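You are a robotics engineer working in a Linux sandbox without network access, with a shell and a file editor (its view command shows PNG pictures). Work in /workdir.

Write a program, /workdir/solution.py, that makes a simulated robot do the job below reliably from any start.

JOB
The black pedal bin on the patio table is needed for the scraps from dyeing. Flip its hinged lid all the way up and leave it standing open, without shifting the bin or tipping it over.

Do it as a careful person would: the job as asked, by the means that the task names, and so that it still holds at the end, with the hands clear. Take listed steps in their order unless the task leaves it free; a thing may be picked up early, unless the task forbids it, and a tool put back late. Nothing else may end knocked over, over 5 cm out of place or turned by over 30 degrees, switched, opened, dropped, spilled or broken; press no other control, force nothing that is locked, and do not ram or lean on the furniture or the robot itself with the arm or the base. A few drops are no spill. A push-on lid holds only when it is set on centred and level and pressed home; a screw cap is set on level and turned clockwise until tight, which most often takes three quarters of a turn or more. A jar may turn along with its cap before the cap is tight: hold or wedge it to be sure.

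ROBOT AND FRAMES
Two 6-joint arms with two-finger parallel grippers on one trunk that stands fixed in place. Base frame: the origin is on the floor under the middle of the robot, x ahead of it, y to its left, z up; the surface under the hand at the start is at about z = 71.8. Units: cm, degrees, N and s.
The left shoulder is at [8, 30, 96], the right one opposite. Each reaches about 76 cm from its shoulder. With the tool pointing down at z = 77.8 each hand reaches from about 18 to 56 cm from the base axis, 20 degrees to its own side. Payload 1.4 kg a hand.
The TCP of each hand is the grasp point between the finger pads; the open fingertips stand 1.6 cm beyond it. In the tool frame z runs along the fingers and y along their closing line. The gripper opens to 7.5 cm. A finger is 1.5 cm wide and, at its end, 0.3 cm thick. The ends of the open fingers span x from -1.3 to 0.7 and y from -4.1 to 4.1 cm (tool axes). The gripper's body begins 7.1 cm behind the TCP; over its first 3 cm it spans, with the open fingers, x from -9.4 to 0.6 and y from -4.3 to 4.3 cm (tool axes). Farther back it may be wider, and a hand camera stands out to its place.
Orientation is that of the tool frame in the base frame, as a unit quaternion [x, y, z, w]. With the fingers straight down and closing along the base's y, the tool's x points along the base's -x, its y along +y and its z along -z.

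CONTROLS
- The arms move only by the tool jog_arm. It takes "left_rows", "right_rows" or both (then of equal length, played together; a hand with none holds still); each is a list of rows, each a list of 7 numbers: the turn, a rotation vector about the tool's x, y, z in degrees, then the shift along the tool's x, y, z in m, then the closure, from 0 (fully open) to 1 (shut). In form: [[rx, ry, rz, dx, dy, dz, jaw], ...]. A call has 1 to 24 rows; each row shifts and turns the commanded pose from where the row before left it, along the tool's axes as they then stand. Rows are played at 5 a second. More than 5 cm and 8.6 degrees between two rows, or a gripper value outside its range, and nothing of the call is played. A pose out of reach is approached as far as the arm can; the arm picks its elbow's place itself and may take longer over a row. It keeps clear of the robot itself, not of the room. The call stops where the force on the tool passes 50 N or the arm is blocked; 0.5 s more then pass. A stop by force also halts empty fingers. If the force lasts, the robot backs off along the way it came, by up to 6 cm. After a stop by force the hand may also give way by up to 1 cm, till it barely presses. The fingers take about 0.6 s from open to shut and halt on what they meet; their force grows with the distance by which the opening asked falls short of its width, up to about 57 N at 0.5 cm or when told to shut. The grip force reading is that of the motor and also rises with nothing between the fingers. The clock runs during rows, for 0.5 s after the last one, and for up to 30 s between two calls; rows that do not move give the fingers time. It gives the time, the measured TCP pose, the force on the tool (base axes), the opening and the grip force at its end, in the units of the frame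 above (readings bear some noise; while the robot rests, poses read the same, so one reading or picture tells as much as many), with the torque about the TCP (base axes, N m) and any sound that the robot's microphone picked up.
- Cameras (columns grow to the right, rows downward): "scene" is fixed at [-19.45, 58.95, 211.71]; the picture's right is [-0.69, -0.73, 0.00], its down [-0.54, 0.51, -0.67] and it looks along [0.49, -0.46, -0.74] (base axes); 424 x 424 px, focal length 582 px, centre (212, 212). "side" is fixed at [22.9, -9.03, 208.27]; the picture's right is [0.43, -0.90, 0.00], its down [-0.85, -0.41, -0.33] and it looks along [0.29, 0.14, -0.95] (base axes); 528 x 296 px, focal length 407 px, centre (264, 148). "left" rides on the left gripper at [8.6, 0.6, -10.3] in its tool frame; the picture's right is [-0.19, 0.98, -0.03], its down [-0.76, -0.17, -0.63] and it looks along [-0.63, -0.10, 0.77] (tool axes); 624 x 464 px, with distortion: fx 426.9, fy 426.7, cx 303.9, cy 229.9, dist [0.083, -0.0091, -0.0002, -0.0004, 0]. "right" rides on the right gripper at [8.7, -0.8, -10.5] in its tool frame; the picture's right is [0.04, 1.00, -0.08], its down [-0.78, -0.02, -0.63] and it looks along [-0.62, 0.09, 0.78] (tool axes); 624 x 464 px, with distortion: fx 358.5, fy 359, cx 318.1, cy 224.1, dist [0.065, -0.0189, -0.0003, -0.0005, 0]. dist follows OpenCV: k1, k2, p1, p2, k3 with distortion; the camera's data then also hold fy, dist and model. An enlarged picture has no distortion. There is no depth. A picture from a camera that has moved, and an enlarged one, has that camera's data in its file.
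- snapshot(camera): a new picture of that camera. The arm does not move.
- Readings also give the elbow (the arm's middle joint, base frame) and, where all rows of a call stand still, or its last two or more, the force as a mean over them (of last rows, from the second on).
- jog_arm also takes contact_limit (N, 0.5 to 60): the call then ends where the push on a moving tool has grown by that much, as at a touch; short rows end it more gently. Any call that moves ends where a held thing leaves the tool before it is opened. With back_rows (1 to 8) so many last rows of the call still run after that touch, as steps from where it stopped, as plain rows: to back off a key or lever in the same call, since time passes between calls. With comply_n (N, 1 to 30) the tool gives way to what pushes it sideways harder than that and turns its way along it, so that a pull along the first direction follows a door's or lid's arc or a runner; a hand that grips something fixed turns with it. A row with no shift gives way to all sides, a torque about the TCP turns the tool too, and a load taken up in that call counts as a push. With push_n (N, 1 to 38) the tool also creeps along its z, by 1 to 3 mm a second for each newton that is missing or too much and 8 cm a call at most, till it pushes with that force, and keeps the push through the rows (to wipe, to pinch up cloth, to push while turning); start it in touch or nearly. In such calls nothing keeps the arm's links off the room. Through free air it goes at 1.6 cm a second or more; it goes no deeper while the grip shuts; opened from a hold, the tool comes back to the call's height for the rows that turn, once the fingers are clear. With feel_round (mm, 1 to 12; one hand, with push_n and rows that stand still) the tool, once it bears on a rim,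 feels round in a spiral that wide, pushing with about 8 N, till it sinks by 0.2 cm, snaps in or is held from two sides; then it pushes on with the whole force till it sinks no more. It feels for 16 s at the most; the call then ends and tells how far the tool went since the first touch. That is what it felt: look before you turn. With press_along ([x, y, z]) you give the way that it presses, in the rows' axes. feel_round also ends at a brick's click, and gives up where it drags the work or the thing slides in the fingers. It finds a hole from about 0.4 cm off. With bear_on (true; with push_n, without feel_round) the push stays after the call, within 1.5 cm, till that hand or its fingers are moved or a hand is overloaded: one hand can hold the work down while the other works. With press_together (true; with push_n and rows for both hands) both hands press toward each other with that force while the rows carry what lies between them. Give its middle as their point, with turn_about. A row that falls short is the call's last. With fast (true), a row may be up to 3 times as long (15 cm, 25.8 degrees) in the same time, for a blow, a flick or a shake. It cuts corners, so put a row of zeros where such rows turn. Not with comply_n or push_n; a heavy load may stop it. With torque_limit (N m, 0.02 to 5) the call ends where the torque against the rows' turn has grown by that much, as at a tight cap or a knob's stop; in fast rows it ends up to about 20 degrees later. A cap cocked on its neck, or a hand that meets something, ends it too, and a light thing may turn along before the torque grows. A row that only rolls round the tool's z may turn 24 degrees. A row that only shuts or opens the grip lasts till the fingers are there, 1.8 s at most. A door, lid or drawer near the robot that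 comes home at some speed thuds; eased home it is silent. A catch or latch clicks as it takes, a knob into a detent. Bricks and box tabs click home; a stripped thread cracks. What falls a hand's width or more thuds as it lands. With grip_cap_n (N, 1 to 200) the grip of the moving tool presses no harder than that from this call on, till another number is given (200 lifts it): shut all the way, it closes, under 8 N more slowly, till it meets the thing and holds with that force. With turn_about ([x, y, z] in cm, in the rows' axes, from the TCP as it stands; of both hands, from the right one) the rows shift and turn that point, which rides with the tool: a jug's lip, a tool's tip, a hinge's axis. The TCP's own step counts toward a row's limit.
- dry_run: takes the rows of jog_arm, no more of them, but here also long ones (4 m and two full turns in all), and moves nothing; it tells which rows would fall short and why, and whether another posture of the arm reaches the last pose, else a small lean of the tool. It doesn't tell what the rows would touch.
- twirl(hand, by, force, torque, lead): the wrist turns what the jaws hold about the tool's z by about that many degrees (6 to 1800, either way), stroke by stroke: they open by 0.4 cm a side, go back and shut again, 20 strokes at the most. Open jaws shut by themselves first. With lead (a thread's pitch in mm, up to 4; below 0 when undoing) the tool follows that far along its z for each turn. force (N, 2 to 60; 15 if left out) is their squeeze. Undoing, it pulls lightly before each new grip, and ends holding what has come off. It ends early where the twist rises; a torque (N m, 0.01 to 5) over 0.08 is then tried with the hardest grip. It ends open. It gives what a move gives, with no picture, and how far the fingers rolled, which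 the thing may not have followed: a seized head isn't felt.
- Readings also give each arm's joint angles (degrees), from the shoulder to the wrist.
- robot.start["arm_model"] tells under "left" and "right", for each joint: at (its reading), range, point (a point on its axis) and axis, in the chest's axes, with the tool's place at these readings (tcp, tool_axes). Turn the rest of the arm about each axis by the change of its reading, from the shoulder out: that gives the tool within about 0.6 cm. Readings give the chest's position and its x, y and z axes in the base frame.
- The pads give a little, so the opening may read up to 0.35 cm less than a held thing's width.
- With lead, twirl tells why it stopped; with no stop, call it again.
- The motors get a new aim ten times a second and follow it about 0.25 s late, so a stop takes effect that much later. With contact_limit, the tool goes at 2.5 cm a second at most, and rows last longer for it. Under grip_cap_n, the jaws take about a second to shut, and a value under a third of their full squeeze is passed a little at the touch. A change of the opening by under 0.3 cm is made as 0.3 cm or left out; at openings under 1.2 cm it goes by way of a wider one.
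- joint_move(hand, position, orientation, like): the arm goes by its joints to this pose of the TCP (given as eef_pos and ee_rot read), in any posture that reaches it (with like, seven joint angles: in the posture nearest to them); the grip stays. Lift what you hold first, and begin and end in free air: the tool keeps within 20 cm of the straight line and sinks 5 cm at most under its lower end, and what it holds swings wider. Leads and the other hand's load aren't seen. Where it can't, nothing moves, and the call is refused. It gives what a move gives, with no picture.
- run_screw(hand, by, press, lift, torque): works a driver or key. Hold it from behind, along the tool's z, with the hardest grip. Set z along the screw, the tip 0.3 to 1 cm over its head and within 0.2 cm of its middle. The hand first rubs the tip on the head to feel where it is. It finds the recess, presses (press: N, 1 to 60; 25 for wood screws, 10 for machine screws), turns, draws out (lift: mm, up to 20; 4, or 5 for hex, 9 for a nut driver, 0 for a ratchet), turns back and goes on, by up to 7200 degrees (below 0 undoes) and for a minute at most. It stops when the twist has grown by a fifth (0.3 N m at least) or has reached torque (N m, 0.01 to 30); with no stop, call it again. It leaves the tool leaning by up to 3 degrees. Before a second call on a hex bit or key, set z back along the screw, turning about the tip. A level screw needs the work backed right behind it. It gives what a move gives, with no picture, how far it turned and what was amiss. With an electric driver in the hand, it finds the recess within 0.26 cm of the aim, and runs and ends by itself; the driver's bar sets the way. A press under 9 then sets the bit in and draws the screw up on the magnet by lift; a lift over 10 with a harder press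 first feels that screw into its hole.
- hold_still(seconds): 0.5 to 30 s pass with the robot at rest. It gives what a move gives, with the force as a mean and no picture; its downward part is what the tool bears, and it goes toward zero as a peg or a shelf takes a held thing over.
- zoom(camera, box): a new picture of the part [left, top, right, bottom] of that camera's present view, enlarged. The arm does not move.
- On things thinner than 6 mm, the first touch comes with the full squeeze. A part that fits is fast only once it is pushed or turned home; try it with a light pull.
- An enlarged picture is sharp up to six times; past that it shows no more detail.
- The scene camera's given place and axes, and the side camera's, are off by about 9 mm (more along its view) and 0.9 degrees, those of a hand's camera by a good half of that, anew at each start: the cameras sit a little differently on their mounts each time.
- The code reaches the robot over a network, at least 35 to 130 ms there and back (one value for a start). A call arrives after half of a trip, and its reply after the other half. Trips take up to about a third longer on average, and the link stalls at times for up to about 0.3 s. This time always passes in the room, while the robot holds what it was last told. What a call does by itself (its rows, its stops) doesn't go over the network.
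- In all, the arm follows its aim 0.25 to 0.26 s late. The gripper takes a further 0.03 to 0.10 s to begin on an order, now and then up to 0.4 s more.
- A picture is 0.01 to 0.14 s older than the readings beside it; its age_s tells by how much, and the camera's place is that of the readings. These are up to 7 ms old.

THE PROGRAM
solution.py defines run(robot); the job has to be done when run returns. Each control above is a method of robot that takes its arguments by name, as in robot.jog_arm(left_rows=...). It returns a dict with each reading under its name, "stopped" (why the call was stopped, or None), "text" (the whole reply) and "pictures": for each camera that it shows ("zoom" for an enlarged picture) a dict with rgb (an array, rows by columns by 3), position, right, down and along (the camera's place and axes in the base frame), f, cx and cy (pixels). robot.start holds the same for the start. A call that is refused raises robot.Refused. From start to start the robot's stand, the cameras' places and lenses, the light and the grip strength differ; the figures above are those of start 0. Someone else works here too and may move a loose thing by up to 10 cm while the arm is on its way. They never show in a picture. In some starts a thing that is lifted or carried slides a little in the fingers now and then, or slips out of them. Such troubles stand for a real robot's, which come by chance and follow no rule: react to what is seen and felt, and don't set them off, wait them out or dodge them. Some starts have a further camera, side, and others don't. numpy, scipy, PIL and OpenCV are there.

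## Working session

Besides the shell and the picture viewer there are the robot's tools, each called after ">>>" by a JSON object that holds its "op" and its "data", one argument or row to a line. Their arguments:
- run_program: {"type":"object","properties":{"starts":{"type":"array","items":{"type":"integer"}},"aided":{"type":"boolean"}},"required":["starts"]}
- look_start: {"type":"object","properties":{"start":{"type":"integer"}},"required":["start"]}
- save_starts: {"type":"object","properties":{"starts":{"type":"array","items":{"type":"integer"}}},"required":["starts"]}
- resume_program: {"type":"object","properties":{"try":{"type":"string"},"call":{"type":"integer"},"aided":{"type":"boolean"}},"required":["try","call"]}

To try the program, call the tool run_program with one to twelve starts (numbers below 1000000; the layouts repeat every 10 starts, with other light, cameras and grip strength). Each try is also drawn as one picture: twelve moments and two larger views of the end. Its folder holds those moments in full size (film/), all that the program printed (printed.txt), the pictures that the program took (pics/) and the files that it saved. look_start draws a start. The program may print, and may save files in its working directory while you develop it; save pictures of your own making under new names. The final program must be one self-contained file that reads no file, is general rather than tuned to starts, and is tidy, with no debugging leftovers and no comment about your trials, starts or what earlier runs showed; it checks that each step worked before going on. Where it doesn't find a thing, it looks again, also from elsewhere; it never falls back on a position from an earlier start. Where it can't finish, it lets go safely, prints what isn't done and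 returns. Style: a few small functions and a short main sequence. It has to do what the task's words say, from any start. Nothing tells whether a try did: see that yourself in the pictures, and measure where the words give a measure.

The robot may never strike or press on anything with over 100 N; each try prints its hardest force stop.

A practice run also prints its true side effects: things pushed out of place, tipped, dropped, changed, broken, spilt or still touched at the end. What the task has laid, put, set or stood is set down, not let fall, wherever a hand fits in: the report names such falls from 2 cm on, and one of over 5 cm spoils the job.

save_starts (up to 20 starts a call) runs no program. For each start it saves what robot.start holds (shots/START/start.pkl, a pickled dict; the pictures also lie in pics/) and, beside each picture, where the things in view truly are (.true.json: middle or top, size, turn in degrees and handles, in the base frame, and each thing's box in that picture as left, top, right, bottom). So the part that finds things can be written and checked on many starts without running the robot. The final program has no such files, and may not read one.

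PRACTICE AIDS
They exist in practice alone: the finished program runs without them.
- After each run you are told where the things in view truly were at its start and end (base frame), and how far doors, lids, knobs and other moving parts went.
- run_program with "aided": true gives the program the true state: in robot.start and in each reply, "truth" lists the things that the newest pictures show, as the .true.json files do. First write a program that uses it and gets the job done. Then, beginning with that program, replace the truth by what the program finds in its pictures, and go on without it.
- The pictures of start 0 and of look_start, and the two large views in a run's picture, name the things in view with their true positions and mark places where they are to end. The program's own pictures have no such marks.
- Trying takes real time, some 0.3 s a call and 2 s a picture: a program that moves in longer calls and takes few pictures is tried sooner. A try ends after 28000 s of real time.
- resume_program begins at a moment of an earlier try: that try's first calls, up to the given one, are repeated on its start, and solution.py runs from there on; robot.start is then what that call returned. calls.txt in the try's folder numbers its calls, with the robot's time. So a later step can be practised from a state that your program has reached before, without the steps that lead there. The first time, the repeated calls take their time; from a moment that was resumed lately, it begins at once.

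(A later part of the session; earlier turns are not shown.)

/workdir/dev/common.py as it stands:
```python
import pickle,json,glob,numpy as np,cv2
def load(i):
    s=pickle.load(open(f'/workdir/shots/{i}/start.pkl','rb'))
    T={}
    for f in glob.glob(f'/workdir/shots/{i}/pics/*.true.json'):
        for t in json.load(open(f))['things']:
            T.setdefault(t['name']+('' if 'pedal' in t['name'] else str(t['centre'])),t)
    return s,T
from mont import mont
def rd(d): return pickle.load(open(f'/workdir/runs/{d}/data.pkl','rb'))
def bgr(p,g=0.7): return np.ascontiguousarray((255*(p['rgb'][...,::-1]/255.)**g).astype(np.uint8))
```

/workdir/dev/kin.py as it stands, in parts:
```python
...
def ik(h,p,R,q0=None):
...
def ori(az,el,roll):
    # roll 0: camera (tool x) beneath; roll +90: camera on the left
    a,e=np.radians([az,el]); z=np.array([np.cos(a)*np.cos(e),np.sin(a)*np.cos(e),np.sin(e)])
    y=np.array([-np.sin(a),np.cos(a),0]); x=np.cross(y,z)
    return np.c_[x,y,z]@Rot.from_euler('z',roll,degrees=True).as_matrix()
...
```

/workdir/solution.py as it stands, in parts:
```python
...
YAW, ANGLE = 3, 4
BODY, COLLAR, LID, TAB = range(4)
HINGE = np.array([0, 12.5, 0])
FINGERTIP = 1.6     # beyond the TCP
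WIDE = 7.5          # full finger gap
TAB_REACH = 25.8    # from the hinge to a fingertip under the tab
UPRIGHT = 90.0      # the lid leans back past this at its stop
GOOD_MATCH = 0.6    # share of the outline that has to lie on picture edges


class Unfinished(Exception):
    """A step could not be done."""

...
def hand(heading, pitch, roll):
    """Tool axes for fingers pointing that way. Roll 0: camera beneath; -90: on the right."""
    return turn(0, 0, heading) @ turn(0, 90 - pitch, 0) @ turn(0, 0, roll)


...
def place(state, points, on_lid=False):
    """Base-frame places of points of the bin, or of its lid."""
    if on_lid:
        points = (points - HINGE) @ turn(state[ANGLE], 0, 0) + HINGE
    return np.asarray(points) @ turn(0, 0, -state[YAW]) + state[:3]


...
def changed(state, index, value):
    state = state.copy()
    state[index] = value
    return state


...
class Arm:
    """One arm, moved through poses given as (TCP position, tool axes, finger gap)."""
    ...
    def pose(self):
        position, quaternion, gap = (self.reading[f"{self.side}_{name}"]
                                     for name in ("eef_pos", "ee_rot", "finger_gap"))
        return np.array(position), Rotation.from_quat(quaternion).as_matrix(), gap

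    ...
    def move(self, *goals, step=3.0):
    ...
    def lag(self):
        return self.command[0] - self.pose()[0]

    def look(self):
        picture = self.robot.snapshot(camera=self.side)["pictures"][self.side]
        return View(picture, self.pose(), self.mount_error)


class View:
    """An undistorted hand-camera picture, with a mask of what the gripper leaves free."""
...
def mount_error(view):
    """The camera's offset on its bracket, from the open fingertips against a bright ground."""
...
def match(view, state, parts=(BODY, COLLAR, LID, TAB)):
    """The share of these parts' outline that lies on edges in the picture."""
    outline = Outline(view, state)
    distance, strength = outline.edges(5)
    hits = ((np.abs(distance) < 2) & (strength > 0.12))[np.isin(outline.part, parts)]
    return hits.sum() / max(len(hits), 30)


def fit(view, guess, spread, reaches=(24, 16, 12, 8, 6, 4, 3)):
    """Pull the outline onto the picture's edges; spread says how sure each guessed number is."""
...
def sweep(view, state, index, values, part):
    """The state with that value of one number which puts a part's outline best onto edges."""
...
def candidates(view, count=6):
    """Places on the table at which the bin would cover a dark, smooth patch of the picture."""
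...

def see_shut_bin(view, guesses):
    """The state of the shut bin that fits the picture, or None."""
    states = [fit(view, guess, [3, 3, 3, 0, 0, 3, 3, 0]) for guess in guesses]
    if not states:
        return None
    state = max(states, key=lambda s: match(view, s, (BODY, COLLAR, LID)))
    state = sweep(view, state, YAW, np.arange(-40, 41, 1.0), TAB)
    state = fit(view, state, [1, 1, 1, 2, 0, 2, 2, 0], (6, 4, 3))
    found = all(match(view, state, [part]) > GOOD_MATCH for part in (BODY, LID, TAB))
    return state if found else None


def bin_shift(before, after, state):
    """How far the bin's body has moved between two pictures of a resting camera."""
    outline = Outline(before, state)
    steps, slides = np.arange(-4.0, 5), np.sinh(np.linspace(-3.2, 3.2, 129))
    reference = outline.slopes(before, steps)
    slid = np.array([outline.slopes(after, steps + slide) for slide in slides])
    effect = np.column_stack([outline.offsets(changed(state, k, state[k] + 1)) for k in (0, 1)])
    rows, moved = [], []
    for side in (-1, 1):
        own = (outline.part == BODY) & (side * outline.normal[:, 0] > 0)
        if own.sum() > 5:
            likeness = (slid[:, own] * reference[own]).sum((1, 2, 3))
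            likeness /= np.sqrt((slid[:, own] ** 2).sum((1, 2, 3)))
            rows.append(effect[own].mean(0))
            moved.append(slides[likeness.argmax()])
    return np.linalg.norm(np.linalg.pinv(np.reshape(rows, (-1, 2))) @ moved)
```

```bash
cd /workdir; python3 - <<'E'
s=open('solution.py').read()
a=s.index('def see_shut_bin'); b=s.index('def bin_shift')
s=s[:a]+'''def see_shut_bin(view, guesses, yaws):
    """The state of the shut bin that fits the picture, or None."""
    states = [fit(view, guess, [3, 3, 3, 0, 0, 3, 3, 0]) for guess in guesses]
    if not states:
        return None
    state = max(states, key=lambda s: match(view, s, (BODY, COLLAR, LID)))
    state = fit(view, sweep(view, state, YAW, yaws, TAB), [1, 1, 1, 2, 0, 2, 2, 0], (6, 4, 3))
    found = all(match(view, state, [part]) > GOOD_MATCH for part in (BODY, LID, TAB))
    return state if found else None


'''+s[b:]+'''

class Watch:
    """Follows the lid and the bin's body with the camera of a resting hand."""

    def __init__(self, arm, state):
        self.arm, self.first = arm, arm.look()
        guesses = [np.r_[state[:5], 0, tilt, pan] for tilt in (-4, 0, 4) for pan in (-4, 0, 4)]
        states = [fit(self.first, guess, [1, 1, 1, 0, 0, 3, 3, 3]) for guess in guesses]
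        self.state = max(states, key=lambda s: match(self.first, s, (BODY, LID)))
        self.sees_bin = match(self.first, self.state, (BODY, LID)) > GOOD_MATCH

    def measure(self, highest):
        """The lid's angle, up to the given one, and how far the bin has moved."""
        view = self.arm.look()
        states = [fit(view, changed(self.state, ANGLE, angle), [0.5, 0.5, 0.2, 3, 6, 0, 0, 0],
                      (12, 8, 6, 4, 3)) for angle in np.arange(0, highest + 1, 6)]
        state = max(states, key=lambda s: match(view, s, [LID]))
        return state[ANGLE], bin_shift(self.first, view, self.state)


# ---------------------------------------------------------------- poses of the right hand

def before_tab(state, reach, height, gap, heading=62, pitch=0):
    """Fingertips at that distance from the hinge and height over it, the camera beside them."""
    axes = hand(heading, pitch, -90)
    return place(state, HINGE + [0, -reach, height]) - FINGERTIP * axes[:, 2], axes, gap


def under_lid(state, reach, angle):
    """Fingertips bearing the lid at that angle: first by its tab, later by its underside."""
    def ramp(start, end, first, last):
        return np.interp(angle, [start, end], [first, last])

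    axes = hand(ramp(20, 45, 62, 55), ramp(20, 55, 0, 25), ramp(28, 48, -90, -38))
    gap = ramp(22, 34, 0, WIDE)
    spot = HINGE + [ramp(56, 82, 0, -1.5), -ramp(56, 82, reach, PUSH_REACH), 0]
    upper, beyond = place(changed(state, ANGLE, angle), np.array([spot, spot + [0, 0, 1]]), True)
    normal, across = beyond - upper, gap * axes[:, 1]
    tips = upper + across / 2 - max(0.3, across @ normal + 0.75) * normal
    return tips - FINGERTIP * axes[:, 2], axes, gap


# ---------------------------------------------------------------- the job

def raise_hands(worker, watcher):
    """Lift both hands off the table and check the working hand's camera against the sky."""
    watcher.move(([34, 31, 98], hand(0, -75, 0), WIDE), (WATCH_POST, hand(-22, -33, 0), WIDE))
    worker.move(([40, -31, 98], hand(0, -60, 0), WIDE))
    for heading, pitch in ((10, -5), (10, 10), (-15, 5)):
        worker.move(([40, -32, 112], hand(heading, pitch, 0), WIDE))
        error = mount_error(worker.look())
        if error is not None:
            worker.mount_error = error
            return


def find_bin(worker):
    for position, heading in LOOKOUTS:
        worker.move((position, hand(heading, -15, -92), WIDE))
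        view = worker.look()
        state = see_shut_bin(view, candidates(view), np.arange(-40, 41.0))
        if state is not None:
            return state
    raise Unfinished("no shut bin was found")


def approach_tab(worker, watcher):
    """Bring the shut fingers in front of the tab. Begins again if the bin is moved meanwhile."""
    for _ in range(4):
        state = find_bin(worker)
        x, y, _ = place(state, HINGE) - WATCH_POST
        watcher.move((WATCH_POST, hand(np.degrees(np.arctan2(y, x)) - 6, -33, 0), WIDE))
        worker.move(before_tab(state, 37, 7, WIDE, heading=50, pitch=-12))
        watch = Watch(watcher, state)
        state = see_shut_bin(worker.look(), [state], [state[YAW]])
        if state is not None and watch.sees_bin:
            worker.move(before_tab(state, 32, 3, 0), before_tab(state, 31, -3, 0))
            if watch.measure(0)[1] < 0.5:
                return state, watch
            draw_back(worker)
    raise Unfinished("the bin could not be located closely enough")


def lift_lid(worker, watch, state, reach):
    """Hook under the tab and raise the lid almost upright. False if it did not come along."""
    worker.move(before_tab(state, reach + 0.3, -3, 0), step=1)
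    for low, high in ((0, 30), (30, 56), (56, 84)):
        worker.move(*(under_lid(state, reach, a) for a in range(low, high + 1, 2)), step=1.2)
        angle, shift = watch.measure(high + 12)
        if shift > 1.5:
            worker.move(*(under_lid(state, reach, a) for a in range(high, -7, -2)), step=1.2)
            raise Unfinished("the bin moved along with its lid")
        if angle < high - 20:
            return False
    return True


def ease_to_stop(worker, watch, state, reach):
    """Push the lid on in small steps till it turns no farther or the bin begins to give."""
    angles, resting = [0, 0], watch.measure(0)[1]
    for aim in np.arange(86, 110, 1.5):
        worker.move(under_lid(state, reach, aim), step=0.3)
        angle, shift = watch.measure(102)
        at_stop = angle > UPRIGHT and (angle < angles[-2] + 0.6 or shift > resting + 0.07)
        if at_stop or shift > resting + 0.5:
            break
        angles.append(angle)
    worker.move(under_lid(state, reach, 82), step=0.5)


def draw_back(worker):
    position, axes, gap = worker.command
    worker.move((position - 8 * axes[:, 2], axes, gap), step=1.5)


def open_lid(worker, watcher):
    for reach in (TAB_REACH, TAB_REACH - 0.7, TAB_REACH - 1.4):
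        state, watch = approach_tab(worker, watcher)
        if lift_lid(worker, watch, state, reach):
            ease_to_stop(worker, watch, state, reach)
            return watch
        draw_back(worker)
    raise Unfinished("the fingers kept missing the tab")


def run(robot):
    worker, watcher = Arm(robot, "right"), Arm(robot, "left")
    try:
        raise_hands(worker, watcher)
        watch = open_lid(worker, watcher)
        draw_back(worker)
        worker.move((LOOKOUTS[0][0], hand(38, -5, -90), WIDE))
        angle, shift = watch.measure(102)
        print(f"The lid stands at {angle:.1f} degrees; the bin moved {shift:.2f} cm.")
    except (Unfinished, robot.Refused) as trouble:
        print(f"The lid is not standing open: {trouble}")
'''
s=s.replace('''TAB_REACH = 25.8    # from the hinge to a fingertip under the tab
''','''TAB_REACH = 25.8    # from the hinge to a fingertip under the tab
PUSH_REACH = 19.5   # from the hinge to the fingertips on the upright lid
''').replace('''on picture edges

''','''on picture edges
WATCH_POST = np.array([28, 32, 113])
LOOKOUTS = (([42, -30, 120], 38), ([40, -35, 123], 26), ([40, -27, 123], 50))  # place, heading

''',1)
open('dev/master.py','w').write(s)
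open('dev/tail.py','w').write('''

# ---- dev logging
import pickle
np.set_printoptions(precision=1,suppress=True,linewidth=160)
_D=[];_L=[]
def _look(self):
    r=self.robot.snapshot(camera=self.side);p=r["pictures"][self.side]
    T={t['name']:t for t in r.get('truth',[]) if 'pedal' in t['name']}
    _D.append(dict(side=self.side,pic=p,pose=self.pose(),m=self.mount_error,truth=T,t=r['time']))
    return View(p,self.pose(),self.mount_error)
Arm.look=_look
_m=Watch.measure
def _meas(self,*a):
    r=_m(self,*a);T=_D[-1]['truth'];_D[-1]['state']=self.state;_D[-1]['arg']=a
    _L.append(f"{len(_D)-1} t={_D[-1]['t']} measure {a} {r[0]:.1f} {r[1]:.2f} true {T.get('pedal bin lid',{}).get('now')} {T.get('pedal bin lid',{}).get('pivot')} lag {_lag[0]}");return r
Watch.measure=_meas
_lag=[0];_mv=Arm.move
def _move(self,*a,**k):
    _mv(self,*a,**k);_lag[0]=self.lag()
Arm.move=_move
_s=see_shut_bin
def see_shut_bin(v,*a):
    x=_s(v,*a);_D[-1]['state']=x
    _L.append(f"{len(_D)-1} see {x} "+('' if x is None else str([round(float(match(v,x,[p])),2) for p in (0,2,3)]))+f" m {_D[-1]['m']}");return x
_run=run
def run(robot):
    try: _run(robot)
    finally:
        pickle.dump(_D,open('data.pkl','wb'));open('log.txt','w').write('\\n'.join(_L)+'\\n')
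''')
E
cat dev/master.py dev/tail.py > solution.py; python3 -c "import solution"; cd dev; python3 - <<'E'
from kin import *
for h in (-10,-22,-35,-50,-60): print(h,ik('left',np.array([28,32,113.]),ori(h,-33,0)))
for p,h in (([42, -30, 120], 38), ([40, -35, 123], 26), ([40, -27, 123], 50)): print(ik('right',np.array(p),ori(h,-15,-92)))
for h,e in ((10,-5),(10,10),(-15,5)): print(ik('right',np.array([40,-32,112]),ori(h,e,0)))
E
```

```text
-10 (array([-20.6, -41. , 110.3,  57.8,  64.7, -17.9]), np.float64(2.3161928496115052e-14))
-22 (array([-29.3, -35.7, 106.8,  65. ,  49.2, -34.2]), np.float64(2.059512737199326e-11))
-35 (array([-34.5, -27.2, 100.5,  78.3,  38.2, -55.5]), np.float64(3.278165987233621e-11))
-50 (array([-33.1, -19.8,  96.2,  88. ,  34.5, -73.3]), np.float64(1.5080175525127992))
-60 (array([-29.3, -18.1,  96.5,  88. ,  34.6, -78.3]), np.float64(3.535922654229746))
(array([ -17.4,  -25.1,  111.8,   28.6,   37.4, -112.5]), np.float64(1.52211240902457e-14))
(array([ -24.7,  -27.7,  106.4,   34.2,   41.6, -109.6]), np.float64(6.993257977986914e-14))
(array([ -16.4,  -23.5,  103.3,   39.9,   28.2, -118. ]), np.float64(0.8486273814076319))
(array([-14.9, -36.9, 137.4,  -5. ,  65.2,  -2.3]), np.float64(1.2901209859136032e-10))
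(array([-16.2, -37.8, 152.6, -35.9,  64.2,   4.9]), np.float64(2.5054297288494086e-12))
(array([  7.7, -39.3, 148. , -24.2, 112.6,  -2.1]), np.float64(5.384268000146279e-14))
```

```bash
cd /workdir; python3 - <<'E'
s=open('dev/master.py').read()
s=s.replace("""        watcher.move((WATCH_POST, hand(np.degrees(np.arctan2(y, x)) - 6, -33, 0), WIDE))
""","""        heading = np.clip(np.degrees(np.arctan2(y, x)) - 6, -40, 0)
        watcher.move((WATCH_POST, hand(heading, -33, 0), WIDE))
""").replace("([40, -27, 123], 50)","([44, -25, 123], 48)")
open('dev/master.py','w').write(s)
E
cat dev/master.py dev/tail.py > solution.py; cd dev; python3 - <<'E'
from kin import *
print(ik('left',np.array([28,32,113.]),ori(-40,-33,0)),ik('right',np.array([44,-25,123]),ori(48,-15,-92)))
E
```

```text
(array([-35.6, -23.3,  97.6,  84.7,  35.7, -64.8]), np.float64(5.296038268778215e-14)) (array([  -9.5,  -17.2,   99.4,   34.3,   35.4, -114.1]), np.float64(6.101147046113769e-10))
```

>>> {"op": "run_program", "data": {
  "starts": [20,26,28],
  "aided": true
}}

```text
start 20: the program crashed; ended at 8 s after 4 calls; force stops 0; side effects: bin lid was not taken as far as it goes; picture: runs/008_start20/film.png
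truly, at the start (base frame, cm): pedal bin lid middle [55.2, 7.5, 108.1], turned to -0.0 degrees (shut 0.0, open 94.0); yellow nozzle cap middle [47.0, 44.8, 83.4], turned -81.0 degrees; large white rubber band middle [36.0, 39.0, 71.9], its own corners [[33.6, 41.3, 71.9], [35.9, 36.0, 71.9], [38.9, 37.0, 71.9], [35.9, 42.1, 71.9]], 100% lying open; yellow dye bottle middle [47.0, 44.8, 77.3], turned -81.0 degrees; purple nozzle cap middle [49.1, 51.7, 83.4], turned 25.0 degrees; large white rubber band middle [33.9, 46.8, 71.9], its own corners [[31.3, 44.8, 71.9], [37.1, 45.4, 71.9], [35.7, 49.0, 71.9], [31.5, 48.6, 71.9]], 100% lying open; purple dye bottle middle [49.1, 51.7, 77.3], turned 25.0 degrees; large white rubber band middle [42.4, 50.4, 71.9], its own corners [[41.9, 53.5, 71.9], [39.2, 49.1, 71.9], [42.4, 47.3, 71.9], [46.0, 51.5, 71.9]], 100% lying open; pedal bin middle [55.2, 7.6, 89.0], turned -1.0 degrees; pedal middle [54.9, -7.4, 75.7], turned to -0.0 degrees (shut 0.0, open 6.0); funnel middle [39.3, 62.3, 78.0], turned 25.0 degrees; white nozzle cap middle [56.9, 62.1, 83.4], turned -127.0 degrees; empty squeeze bottle middle [56.9, 62.1, 77.3], turned -127.0 degrees; torn card hang tab middle [75.2, -42.5, 72.7], its own corners [[72.8, -38.6, 72.3], [71.6, -44.3, 72.3], [78.0, -47.9, 72.0], [79.5, -40.4, 72.0]], 100% lying open
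truly, at the end (base frame, cm): pedal bin lid middle [55.2, 7.5, 108.1], turned to -0.0 degrees (shut 0.0, open 94.0); yellow nozzle cap middle [47.0, 44.8, 83.4], turned -81.0 degrees; purple nozzle cap middle [49.1, 51.7, 83.4], turned 25.0 degrees; large white rubber band middle [36.0, 39.0, 71.9], its own corners [[33.6, 41.3, 71.9], [35.9, 36.0, 71.9], [38.9, 37.0, 71.9], [35.9, 42.1, 71.9]], 100% lying open; yellow dye bottle middle [47.0, 44.8, 77.3], turned -81.0 degrees; large white rubber band middle [33.9, 46.8, 71.9], its own corners [[31.3, 44.8, 71.9], [37.1, 45.4, 71.9], [35.7, 49.0, 71.9], [31.5, 48.6, 71.9]], 100% lying open
truly, parts that move: pedal bin lid turns from 0 (shut) to 94 (open) degrees: -0 at the start, -0 to -0 on the way, -0 at the end; pedal turns from 0 (shut) to 6 (open) degrees: -0 at the start, -0 to -0 on the way, -0 at the end
Traceback (most recent call last):
  File "solution.py", line 484, in run
    try: _run(robot)
         ~~~~^^^^^^^
  File "solution.py", line 449, in run
    raise_hands(worker, watcher)
    ~~~~~~~~~~~^^^^^^^^^^^^^^^^^
  File "solution.py", line 370, in raise_hands
    error = mount_error(worker.look())
                        ~~~~~~~~~~~^^
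  File "solution.py", line 466, in _look
    _D.append(dict(side=self.side,pic=p,pose=self.pose(),m=self.mount_error,truth=T,t=r['time']))
                                                                                      ~^^^^^^^^
KeyError: 'time'

start 26: the program crashed; ended at 7 s after 4 calls; force stops 0; side effects: bin lid was not taken as far as it goes; picture: runs/008_start26/film.png
truly, at the start (base frame, cm): pedal bin lid middle [58.5, 11.8, 107.8], turned to -0.0 degrees (shut 0.0, open 94.0); yellow nozzle cap middle [45.8, 47.7, 83.1], turned -74.0 degrees; large white rubber band middle [35.6, 40.7, 71.6], its own corners [[32.9, 42.6, 71.6], [35.9, 37.6, 71.6], [38.7, 39.0, 71.6], [35.1, 43.7, 71.6]], 100% lying open; yellow dye bottle middle [45.8, 47.7, 76.9], turned -74.0 degrees; purple nozzle cap middle [51.2, 53.6, 83.1], turned 21.0 degrees; pedal bin middle [58.5, 11.9, 88.7], turned 6.0 degrees; large white rubber band middle [40.5, 52.7, 71.6], its own corners [[39.6, 55.8, 71.6], [37.5, 51.1, 71.6], [40.9, 49.7, 71.6], [44.0, 54.3, 71.6]], 100% lying open; purple dye bottle middle [51.2, 53.6, 76.9], turned 21.0 degrees; pedal middle [60.1, -3.1, 75.4], turned to -0.0 degrees (shut 0.0, open 6.0); funnel middle [34.6, 63.7, 77.7], turned 16.0 degrees; white nozzle cap middle [45.5, 68.1, 83.1], turned -137.0 degrees; empty squeeze bottle middle [45.5, 68.1, 76.9], turned -137.0 degrees
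truly, at the end (base frame, cm): pedal bin lid middle [58.5, 11.8, 107.8], turned to -0.0 degrees (shut 0.0, open 94.0); yellow nozzle cap middle [45.8, 47.7, 83.1], turned -74.0 degrees; large white rubber band middle [35.6, 40.7, 71.6], its own corners [[32.9, 42.6, 71.6], [35.9, 37.6, 71.6], [38.7, 39.0, 71.6], [35.1, 43.7, 71.6]], 100% lying open; yellow dye bottle middle [45.8, 47.7, 76.9], turned -74.0 degrees; purple nozzle cap middle [51.2, 53.6, 83.1], turned 21.0 degrees
truly, parts that move: pedal bin lid turns from 0 (shut) to 94 (open) degrees: -0 at the start, -0 to -0 on the way, -0 at the end; pedal turns from 0 (shut) to 6 (open) degrees: -0 at the start, -0 to -0 on the way, -0 at the end
Traceback (most recent call last):
  File "solution.py", line 484, in run
    try: _run(robot)
         ~~~~^^^^^^^
  File "solution.py", line 449, in run
    raise_hands(worker, watcher)
    ~~~~~~~~~~~^^^^^^^^^^^^^^^^^
  File "solution.py", line 370, in raise_hands
    error = mount_error(worker.look())
                        ~~~~~~~~~~~^^
  File "solution.py", line 466, in _look
    _D.append(dict(side=self.side,pic=p,pose=self.pose(),m=self.mount_error,truth=T,t=r['time']))
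                                                                                      ~^^^^^^^^
KeyError: 'time'

start 28: the program crashed; ended at 7 s after 4 calls; force stops 0; side effects: bin lid was not taken as far as it goes; picture: runs/008_start28/film.png
truly, at the start (base frame, cm): pedal bin lid middle [50.3, 0.9, 108.7], turned to -0.0 degrees (shut 0.0, open 94.0); yellow nozzle cap middle [43.2, 38.4, 84.0], turned -83.0 degrees; yellow dye bottle middle [43.2, 38.4, 77.8], turned -83.0 degrees; large white rubber band middle [32.1, 33.0, 72.5], its own corners [[29.7, 35.3, 72.5], [31.9, 29.9, 72.5], [34.9, 30.8, 72.5], [32.1, 36.0, 72.5]], 100% lying open; purple nozzle cap middle [46.4, 46.8, 84.0], turned 8.0 degrees; purple dye bottle middle [46.4, 46.8, 77.8], turned 8.0 degrees; large white rubber band middle [38.8, 44.1, 72.5], its own corners [[38.3, 47.3, 72.5], [35.5, 43.0, 72.5], [38.7, 41.1, 72.5], [42.5, 45.2, 72.5]], 100% lying open; large white rubber band middle [30.2, 40.8, 72.5], its own corners [[27.5, 38.9, 72.5], [33.3, 39.4, 72.5], [32.0, 43.0, 72.5], [27.9, 42.7, 72.5]], 100% lying open; pedal middle [49.6, -14.0, 76.3], turned to -0.0 degrees (shut 0.0, open 6.0); white nozzle cap middle [48.0, 53.6, 84.0], turned -48.0 degrees; empty squeeze bottle middle [48.0, 53.6, 77.8], turned -48.0 degrees; funnel middle [37.3, 55.3, 78.6], turned 28.0 degrees; pedal bin middle [50.3, 1.0, 89.6], turned -3.0 degrees; torn card hang tab middle [68.8, -49.7, 73.3], its own corners [[66.5, -45.7, 72.9], [65.1, -51.4, 72.9], [71.5, -55.1, 72.6], [73.1, -47.7, 72.6]], 100% lying open; pink nozzle cap middle [78.7, -50.9, 84.0], turned -93.0 degrees
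truly, at the end (base frame, cm): pedal bin lid middle [50.3, 0.9, 108.7], turned to -0.0 degrees (shut 0.0, open 94.0); yellow nozzle cap middle [43.2, 38.4, 84.0], turned -83.0 degrees; purple nozzle cap middle [46.4, 46.8, 84.0], turned 8.0 degrees; yellow dye bottle middle [43.2, 38.4, 77.8], turned -83.0 degrees; large white rubber band middle [32.1, 33.0, 72.5], its own corners [[29.7, 35.3, 72.5], [31.9, 29.9, 72.5], [34.9, 30.8, 72.5], [32.1, 36.0, 72.5]], 100% lying open; large white rubber band middle [30.2, 40.8, 72.5], its own corners [[27.5, 38.9, 72.5], [33.3, 39.4, 72.5], [32.0, 43.0, 72.5], [27.9, 42.7, 72.5]], 100% lying open; white nozzle cap middle [48.0, 53.6, 84.0], turned -48.0 degrees; purple dye bottle middle [46.4, 46.8, 77.8], turned 8.0 degrees; pedal middle [49.6, -14.0, 76.3], turned to -0.0 degrees (shut 0.0, open 6.0); large white rubber band middle [38.8, 44.1, 72.5], its own corners [[38.3, 47.3, 72.5], [35.5, 43.0, 72.5], [38.7, 41.1, 72.5], [42.5, 45.2, 72.5]], 100% lying open; funnel middle [37.3, 55.3, 78.6], turned 28.0 degrees
truly, parts that move: pedal bin lid turns from 0 (shut) to 94 (open) degrees: -0 at the start, -0 to -0 on the way, -0 at the end; pedal turns from 0 (shut) to 6 (open) degrees: -0 at the start, -0 to -0 on the way, -0 at the end
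Traceback (most recent call last):
  File "solution.py", line 484, in run
    try: _run(robot)
         ~~~~^^^^^^^
  File "solution.py", line 449, in run
    raise_hands(worker, watcher)
    ~~~~~~~~~~~^^^^^^^^^^^^^^^^^
  File "solution.py", line 370, in raise_hands
    error = mount_error(worker.look())
                        ~~~~~~~~~~~^^
  File "solution.py", line 466, in _look
    _D.append(dict(side=self.side,pic=p,pose=self.pose(),m=self.mount_error,truth=T,t=r['time']))
                                                                                      ~^^^^^^^^
KeyError: 'time'
```

```bash
cd /workdir; sed -i "s/t=r\['time'\]/t=self.reading.get('time')/" dev/tail.py; cat dev/master.py dev/tail.py > solution.py
```

```text
(no output)
```

>>> {"op": "run_program", "data": {
  "starts": [28],
  "aided": true
}}

```text
start 28: the program ran to its end; ended at 67 s after 44 calls; force stops 0; side effects: none; picture: runs/009_start28/film.png
truly, at the start (base frame, cm): pedal bin lid middle [50.3, 0.9, 108.7], turned to -0.0 degrees (shut 0.0, open 94.0); yellow nozzle cap middle [43.2, 38.4, 84.0], turned -83.0 degrees; yellow dye bottle middle [43.2, 38.4, 77.8], turned -83.0 degrees; large white rubber band middle [32.1, 33.0, 72.5], its own corners [[29.7, 35.3, 72.5], [31.9, 29.9, 72.5], [34.9, 30.8, 72.5], [32.1, 36.0, 72.5]], 100% lying open; purple nozzle cap middle [46.4, 46.8, 84.0], turned 8.0 degrees; purple dye bottle middle [46.4, 46.8, 77.8], turned 8.0 degrees; large white rubber band middle [38.8, 44.1, 72.5], its own corners [[38.3, 47.3, 72.5], [35.5, 43.0, 72.5], [38.7, 41.1, 72.5], [42.5, 45.2, 72.5]], 100% lying open; large white rubber band middle [30.2, 40.8, 72.5], its own corners [[27.5, 38.9, 72.5], [33.3, 39.4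, 72.5], [32.0, 43.0, 72.5], [27.9, 42.7, 72.5]], 100% lying open; pedal middle [49.6, -14.0, 76.3], turned to -0.0 degrees (shut 0.0, open 6.0); white nozzle cap middle [48.0, 53.6, 84.0], turned -48.0 degrees; empty squeeze bottle middle [48.0, 53.6, 77.8], turned -48.0 degrees; funnel middle [37.3, 55.3, 78.6], turned 28.0 degrees; pedal bin middle [50.3, 1.0, 89.6], turned -3.0 degrees; torn card hang tab middle [68.8, -49.7, 73.3], its own corners [[66.5, -45.7, 72.9], [65.1, -51.4, 72.9], [71.5, -55.1, 72.6], [73.1, -47.7, 72.6]], 100% lying open; pink nozzle cap middle [78.7, -50.9, 84.0], turned -93.0 degrees
truly, at the end (base frame, cm): pedal bin lid middle [51.3, 15.9, 119.7], turned to 94.0 degrees (shut 0.0, open 94.0); yellow nozzle cap middle [43.2, 38.4, 84.0], turned -83.0 degrees; purple nozzle cap middle [46.4, 46.8, 84.0], turned 8.0 degrees; yellow dye bottle middle [43.2, 38.4, 77.8], turned -83.0 degrees; large white rubber band middle [32.1, 33.0, 72.5], its own corners [[29.7, 35.3, 72.5], [31.9, 29.9, 72.5], [34.9, 30.8, 72.5], [32.1, 36.0, 72.5]], 100% lying open; large white rubber band middle [30.2, 40.8, 72.5], its own corners [[27.5, 38.9, 72.5], [33.3, 39.4, 72.5], [32.0, 43.0, 72.5], [27.9, 42.7, 72.5]], 100% lying open; white nozzle cap middle [48.0, 53.6, 84.0], turned -48.0 degrees; purple dye bottle middle [46.4, 46.8, 77.8], turned 8.0 degrees; large white rubber band middle [38.8, 44.1, 72.5], its own corners [[38.3, 47.3, 72.5], [35.5, 43.0, 72.5], [38.7, 41.1, 72.5], [42.5, 45.2, 72.5]], 100% lying open; funnel middle [37.3, 55.3, 78.6], turned 28.0 degrees
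truly, parts that move: pedal bin lid turns from 0 (shut) to 94 (open) degrees: -0 at the start, -0 to 94 on the way, 94 at the end; pedal turns from 0 (shut) to 6 (open) degrees: -0 at the start, -0 to -0 on the way, -0 at the end
The lid stands at 93.8 degrees; the bin moved 0.22 cm.
```

```bash
cd /workdir; cat $(ls -d runs/*_start28 | tail -1)/log.txt
```

```text
1 see [ 51.8   0.7 106.3  -3.5   0.   -2.3  -4.4   0. ] [0.95, 0.94, 1.0] m [ 0.  -0.   0.3]
3 see [ 51.7   0.9 106.3  -3.3   0.   -1.6  -4.8   0. ] [0.95, 0.94, 1.0] m [ 0.  -0.   0.3]
4 t=14.0 measure (0,) -0.1 0.00 true -0.0 [51.0, 13.5, 107.3] lag [ 0.1  0.  -0.5]
5 t=14.0 measure (42,) 30.3 0.00 true 29.4 [51.0, 13.5, 107.3] lag [-0.1  0.3  0.4]
6 t=14.0 measure (68,) 54.2 0.00 true 52.8 [51.0, 13.5, 107.3] lag [-0.1  0.1  1.1]
7 t=14.0 measure (96,) 79.7 0.00 true 80.3 [51.0, 13.5, 107.3] lag [ 0.1  0.6 -0.3]
8 t=14.0 measure (0,) -3.2 0.00 true 80.6 [51.0, 13.5, 107.3] lag [ 0.1  0.6 -0.3]
9 t=14.0 measure (102,) 82.3 0.00 true 82.8 [51.0, 13.5, 107.3] lag [ 0.2  0.4 -0.2]
10 t=14.0 measure (102,) 83.7 0.00 true 84.2 [51.0, 13.5, 107.3] lag [ 0.2  0.4 -0.2]
11 t=14.0 measure (102,) 85.4 0.00 true 85.9 [51.0, 13.5, 107.3] lag [ 0.1  0.4 -0.2]
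12 t=14.0 measure (102,) 86.6 0.00 true 87.1 [51.0, 13.5, 107.3] lag [ 0.2  0.4 -0.1]
13 t=14.0 measure (102,) 88.4 0.00 true 88.9 [51.0, 13.5, 107.3] lag [ 0.2  0.3 -0.1]
14 t=14.0 measure (102,) 89.9 0.00 true 90.3 [51.0, 13.5, 107.3] lag [ 0.2  0.4 -0.1]
15 t=14.0 measure (102,) 91.4 0.00 true 91.9 [51.0, 13.5, 107.3] lag [ 0.3  0.3 -0.2]
16 t=14.0 measure (102,) 93.8 0.00 true 94.0 [51.0, 13.5, 107.3] lag [ 0.2  0.3 -0.3]
17 t=14.0 measure (102,) 93.7 0.02 true 94.0 [51.0, 13.5, 107.3] lag [ 0.2  0.5 -0.3]
18 t=14.0 measure (102,) 93.8 0.22 true 94.0 [51.1, 13.7, 107.3] lag [ 0.   0.7 -0.4]
19 t=14.0 measure (102,) 93.8 0.22 true 94.0 [51.1, 13.7, 107.3] lag [ 0.2 -0.1  0.1]
```

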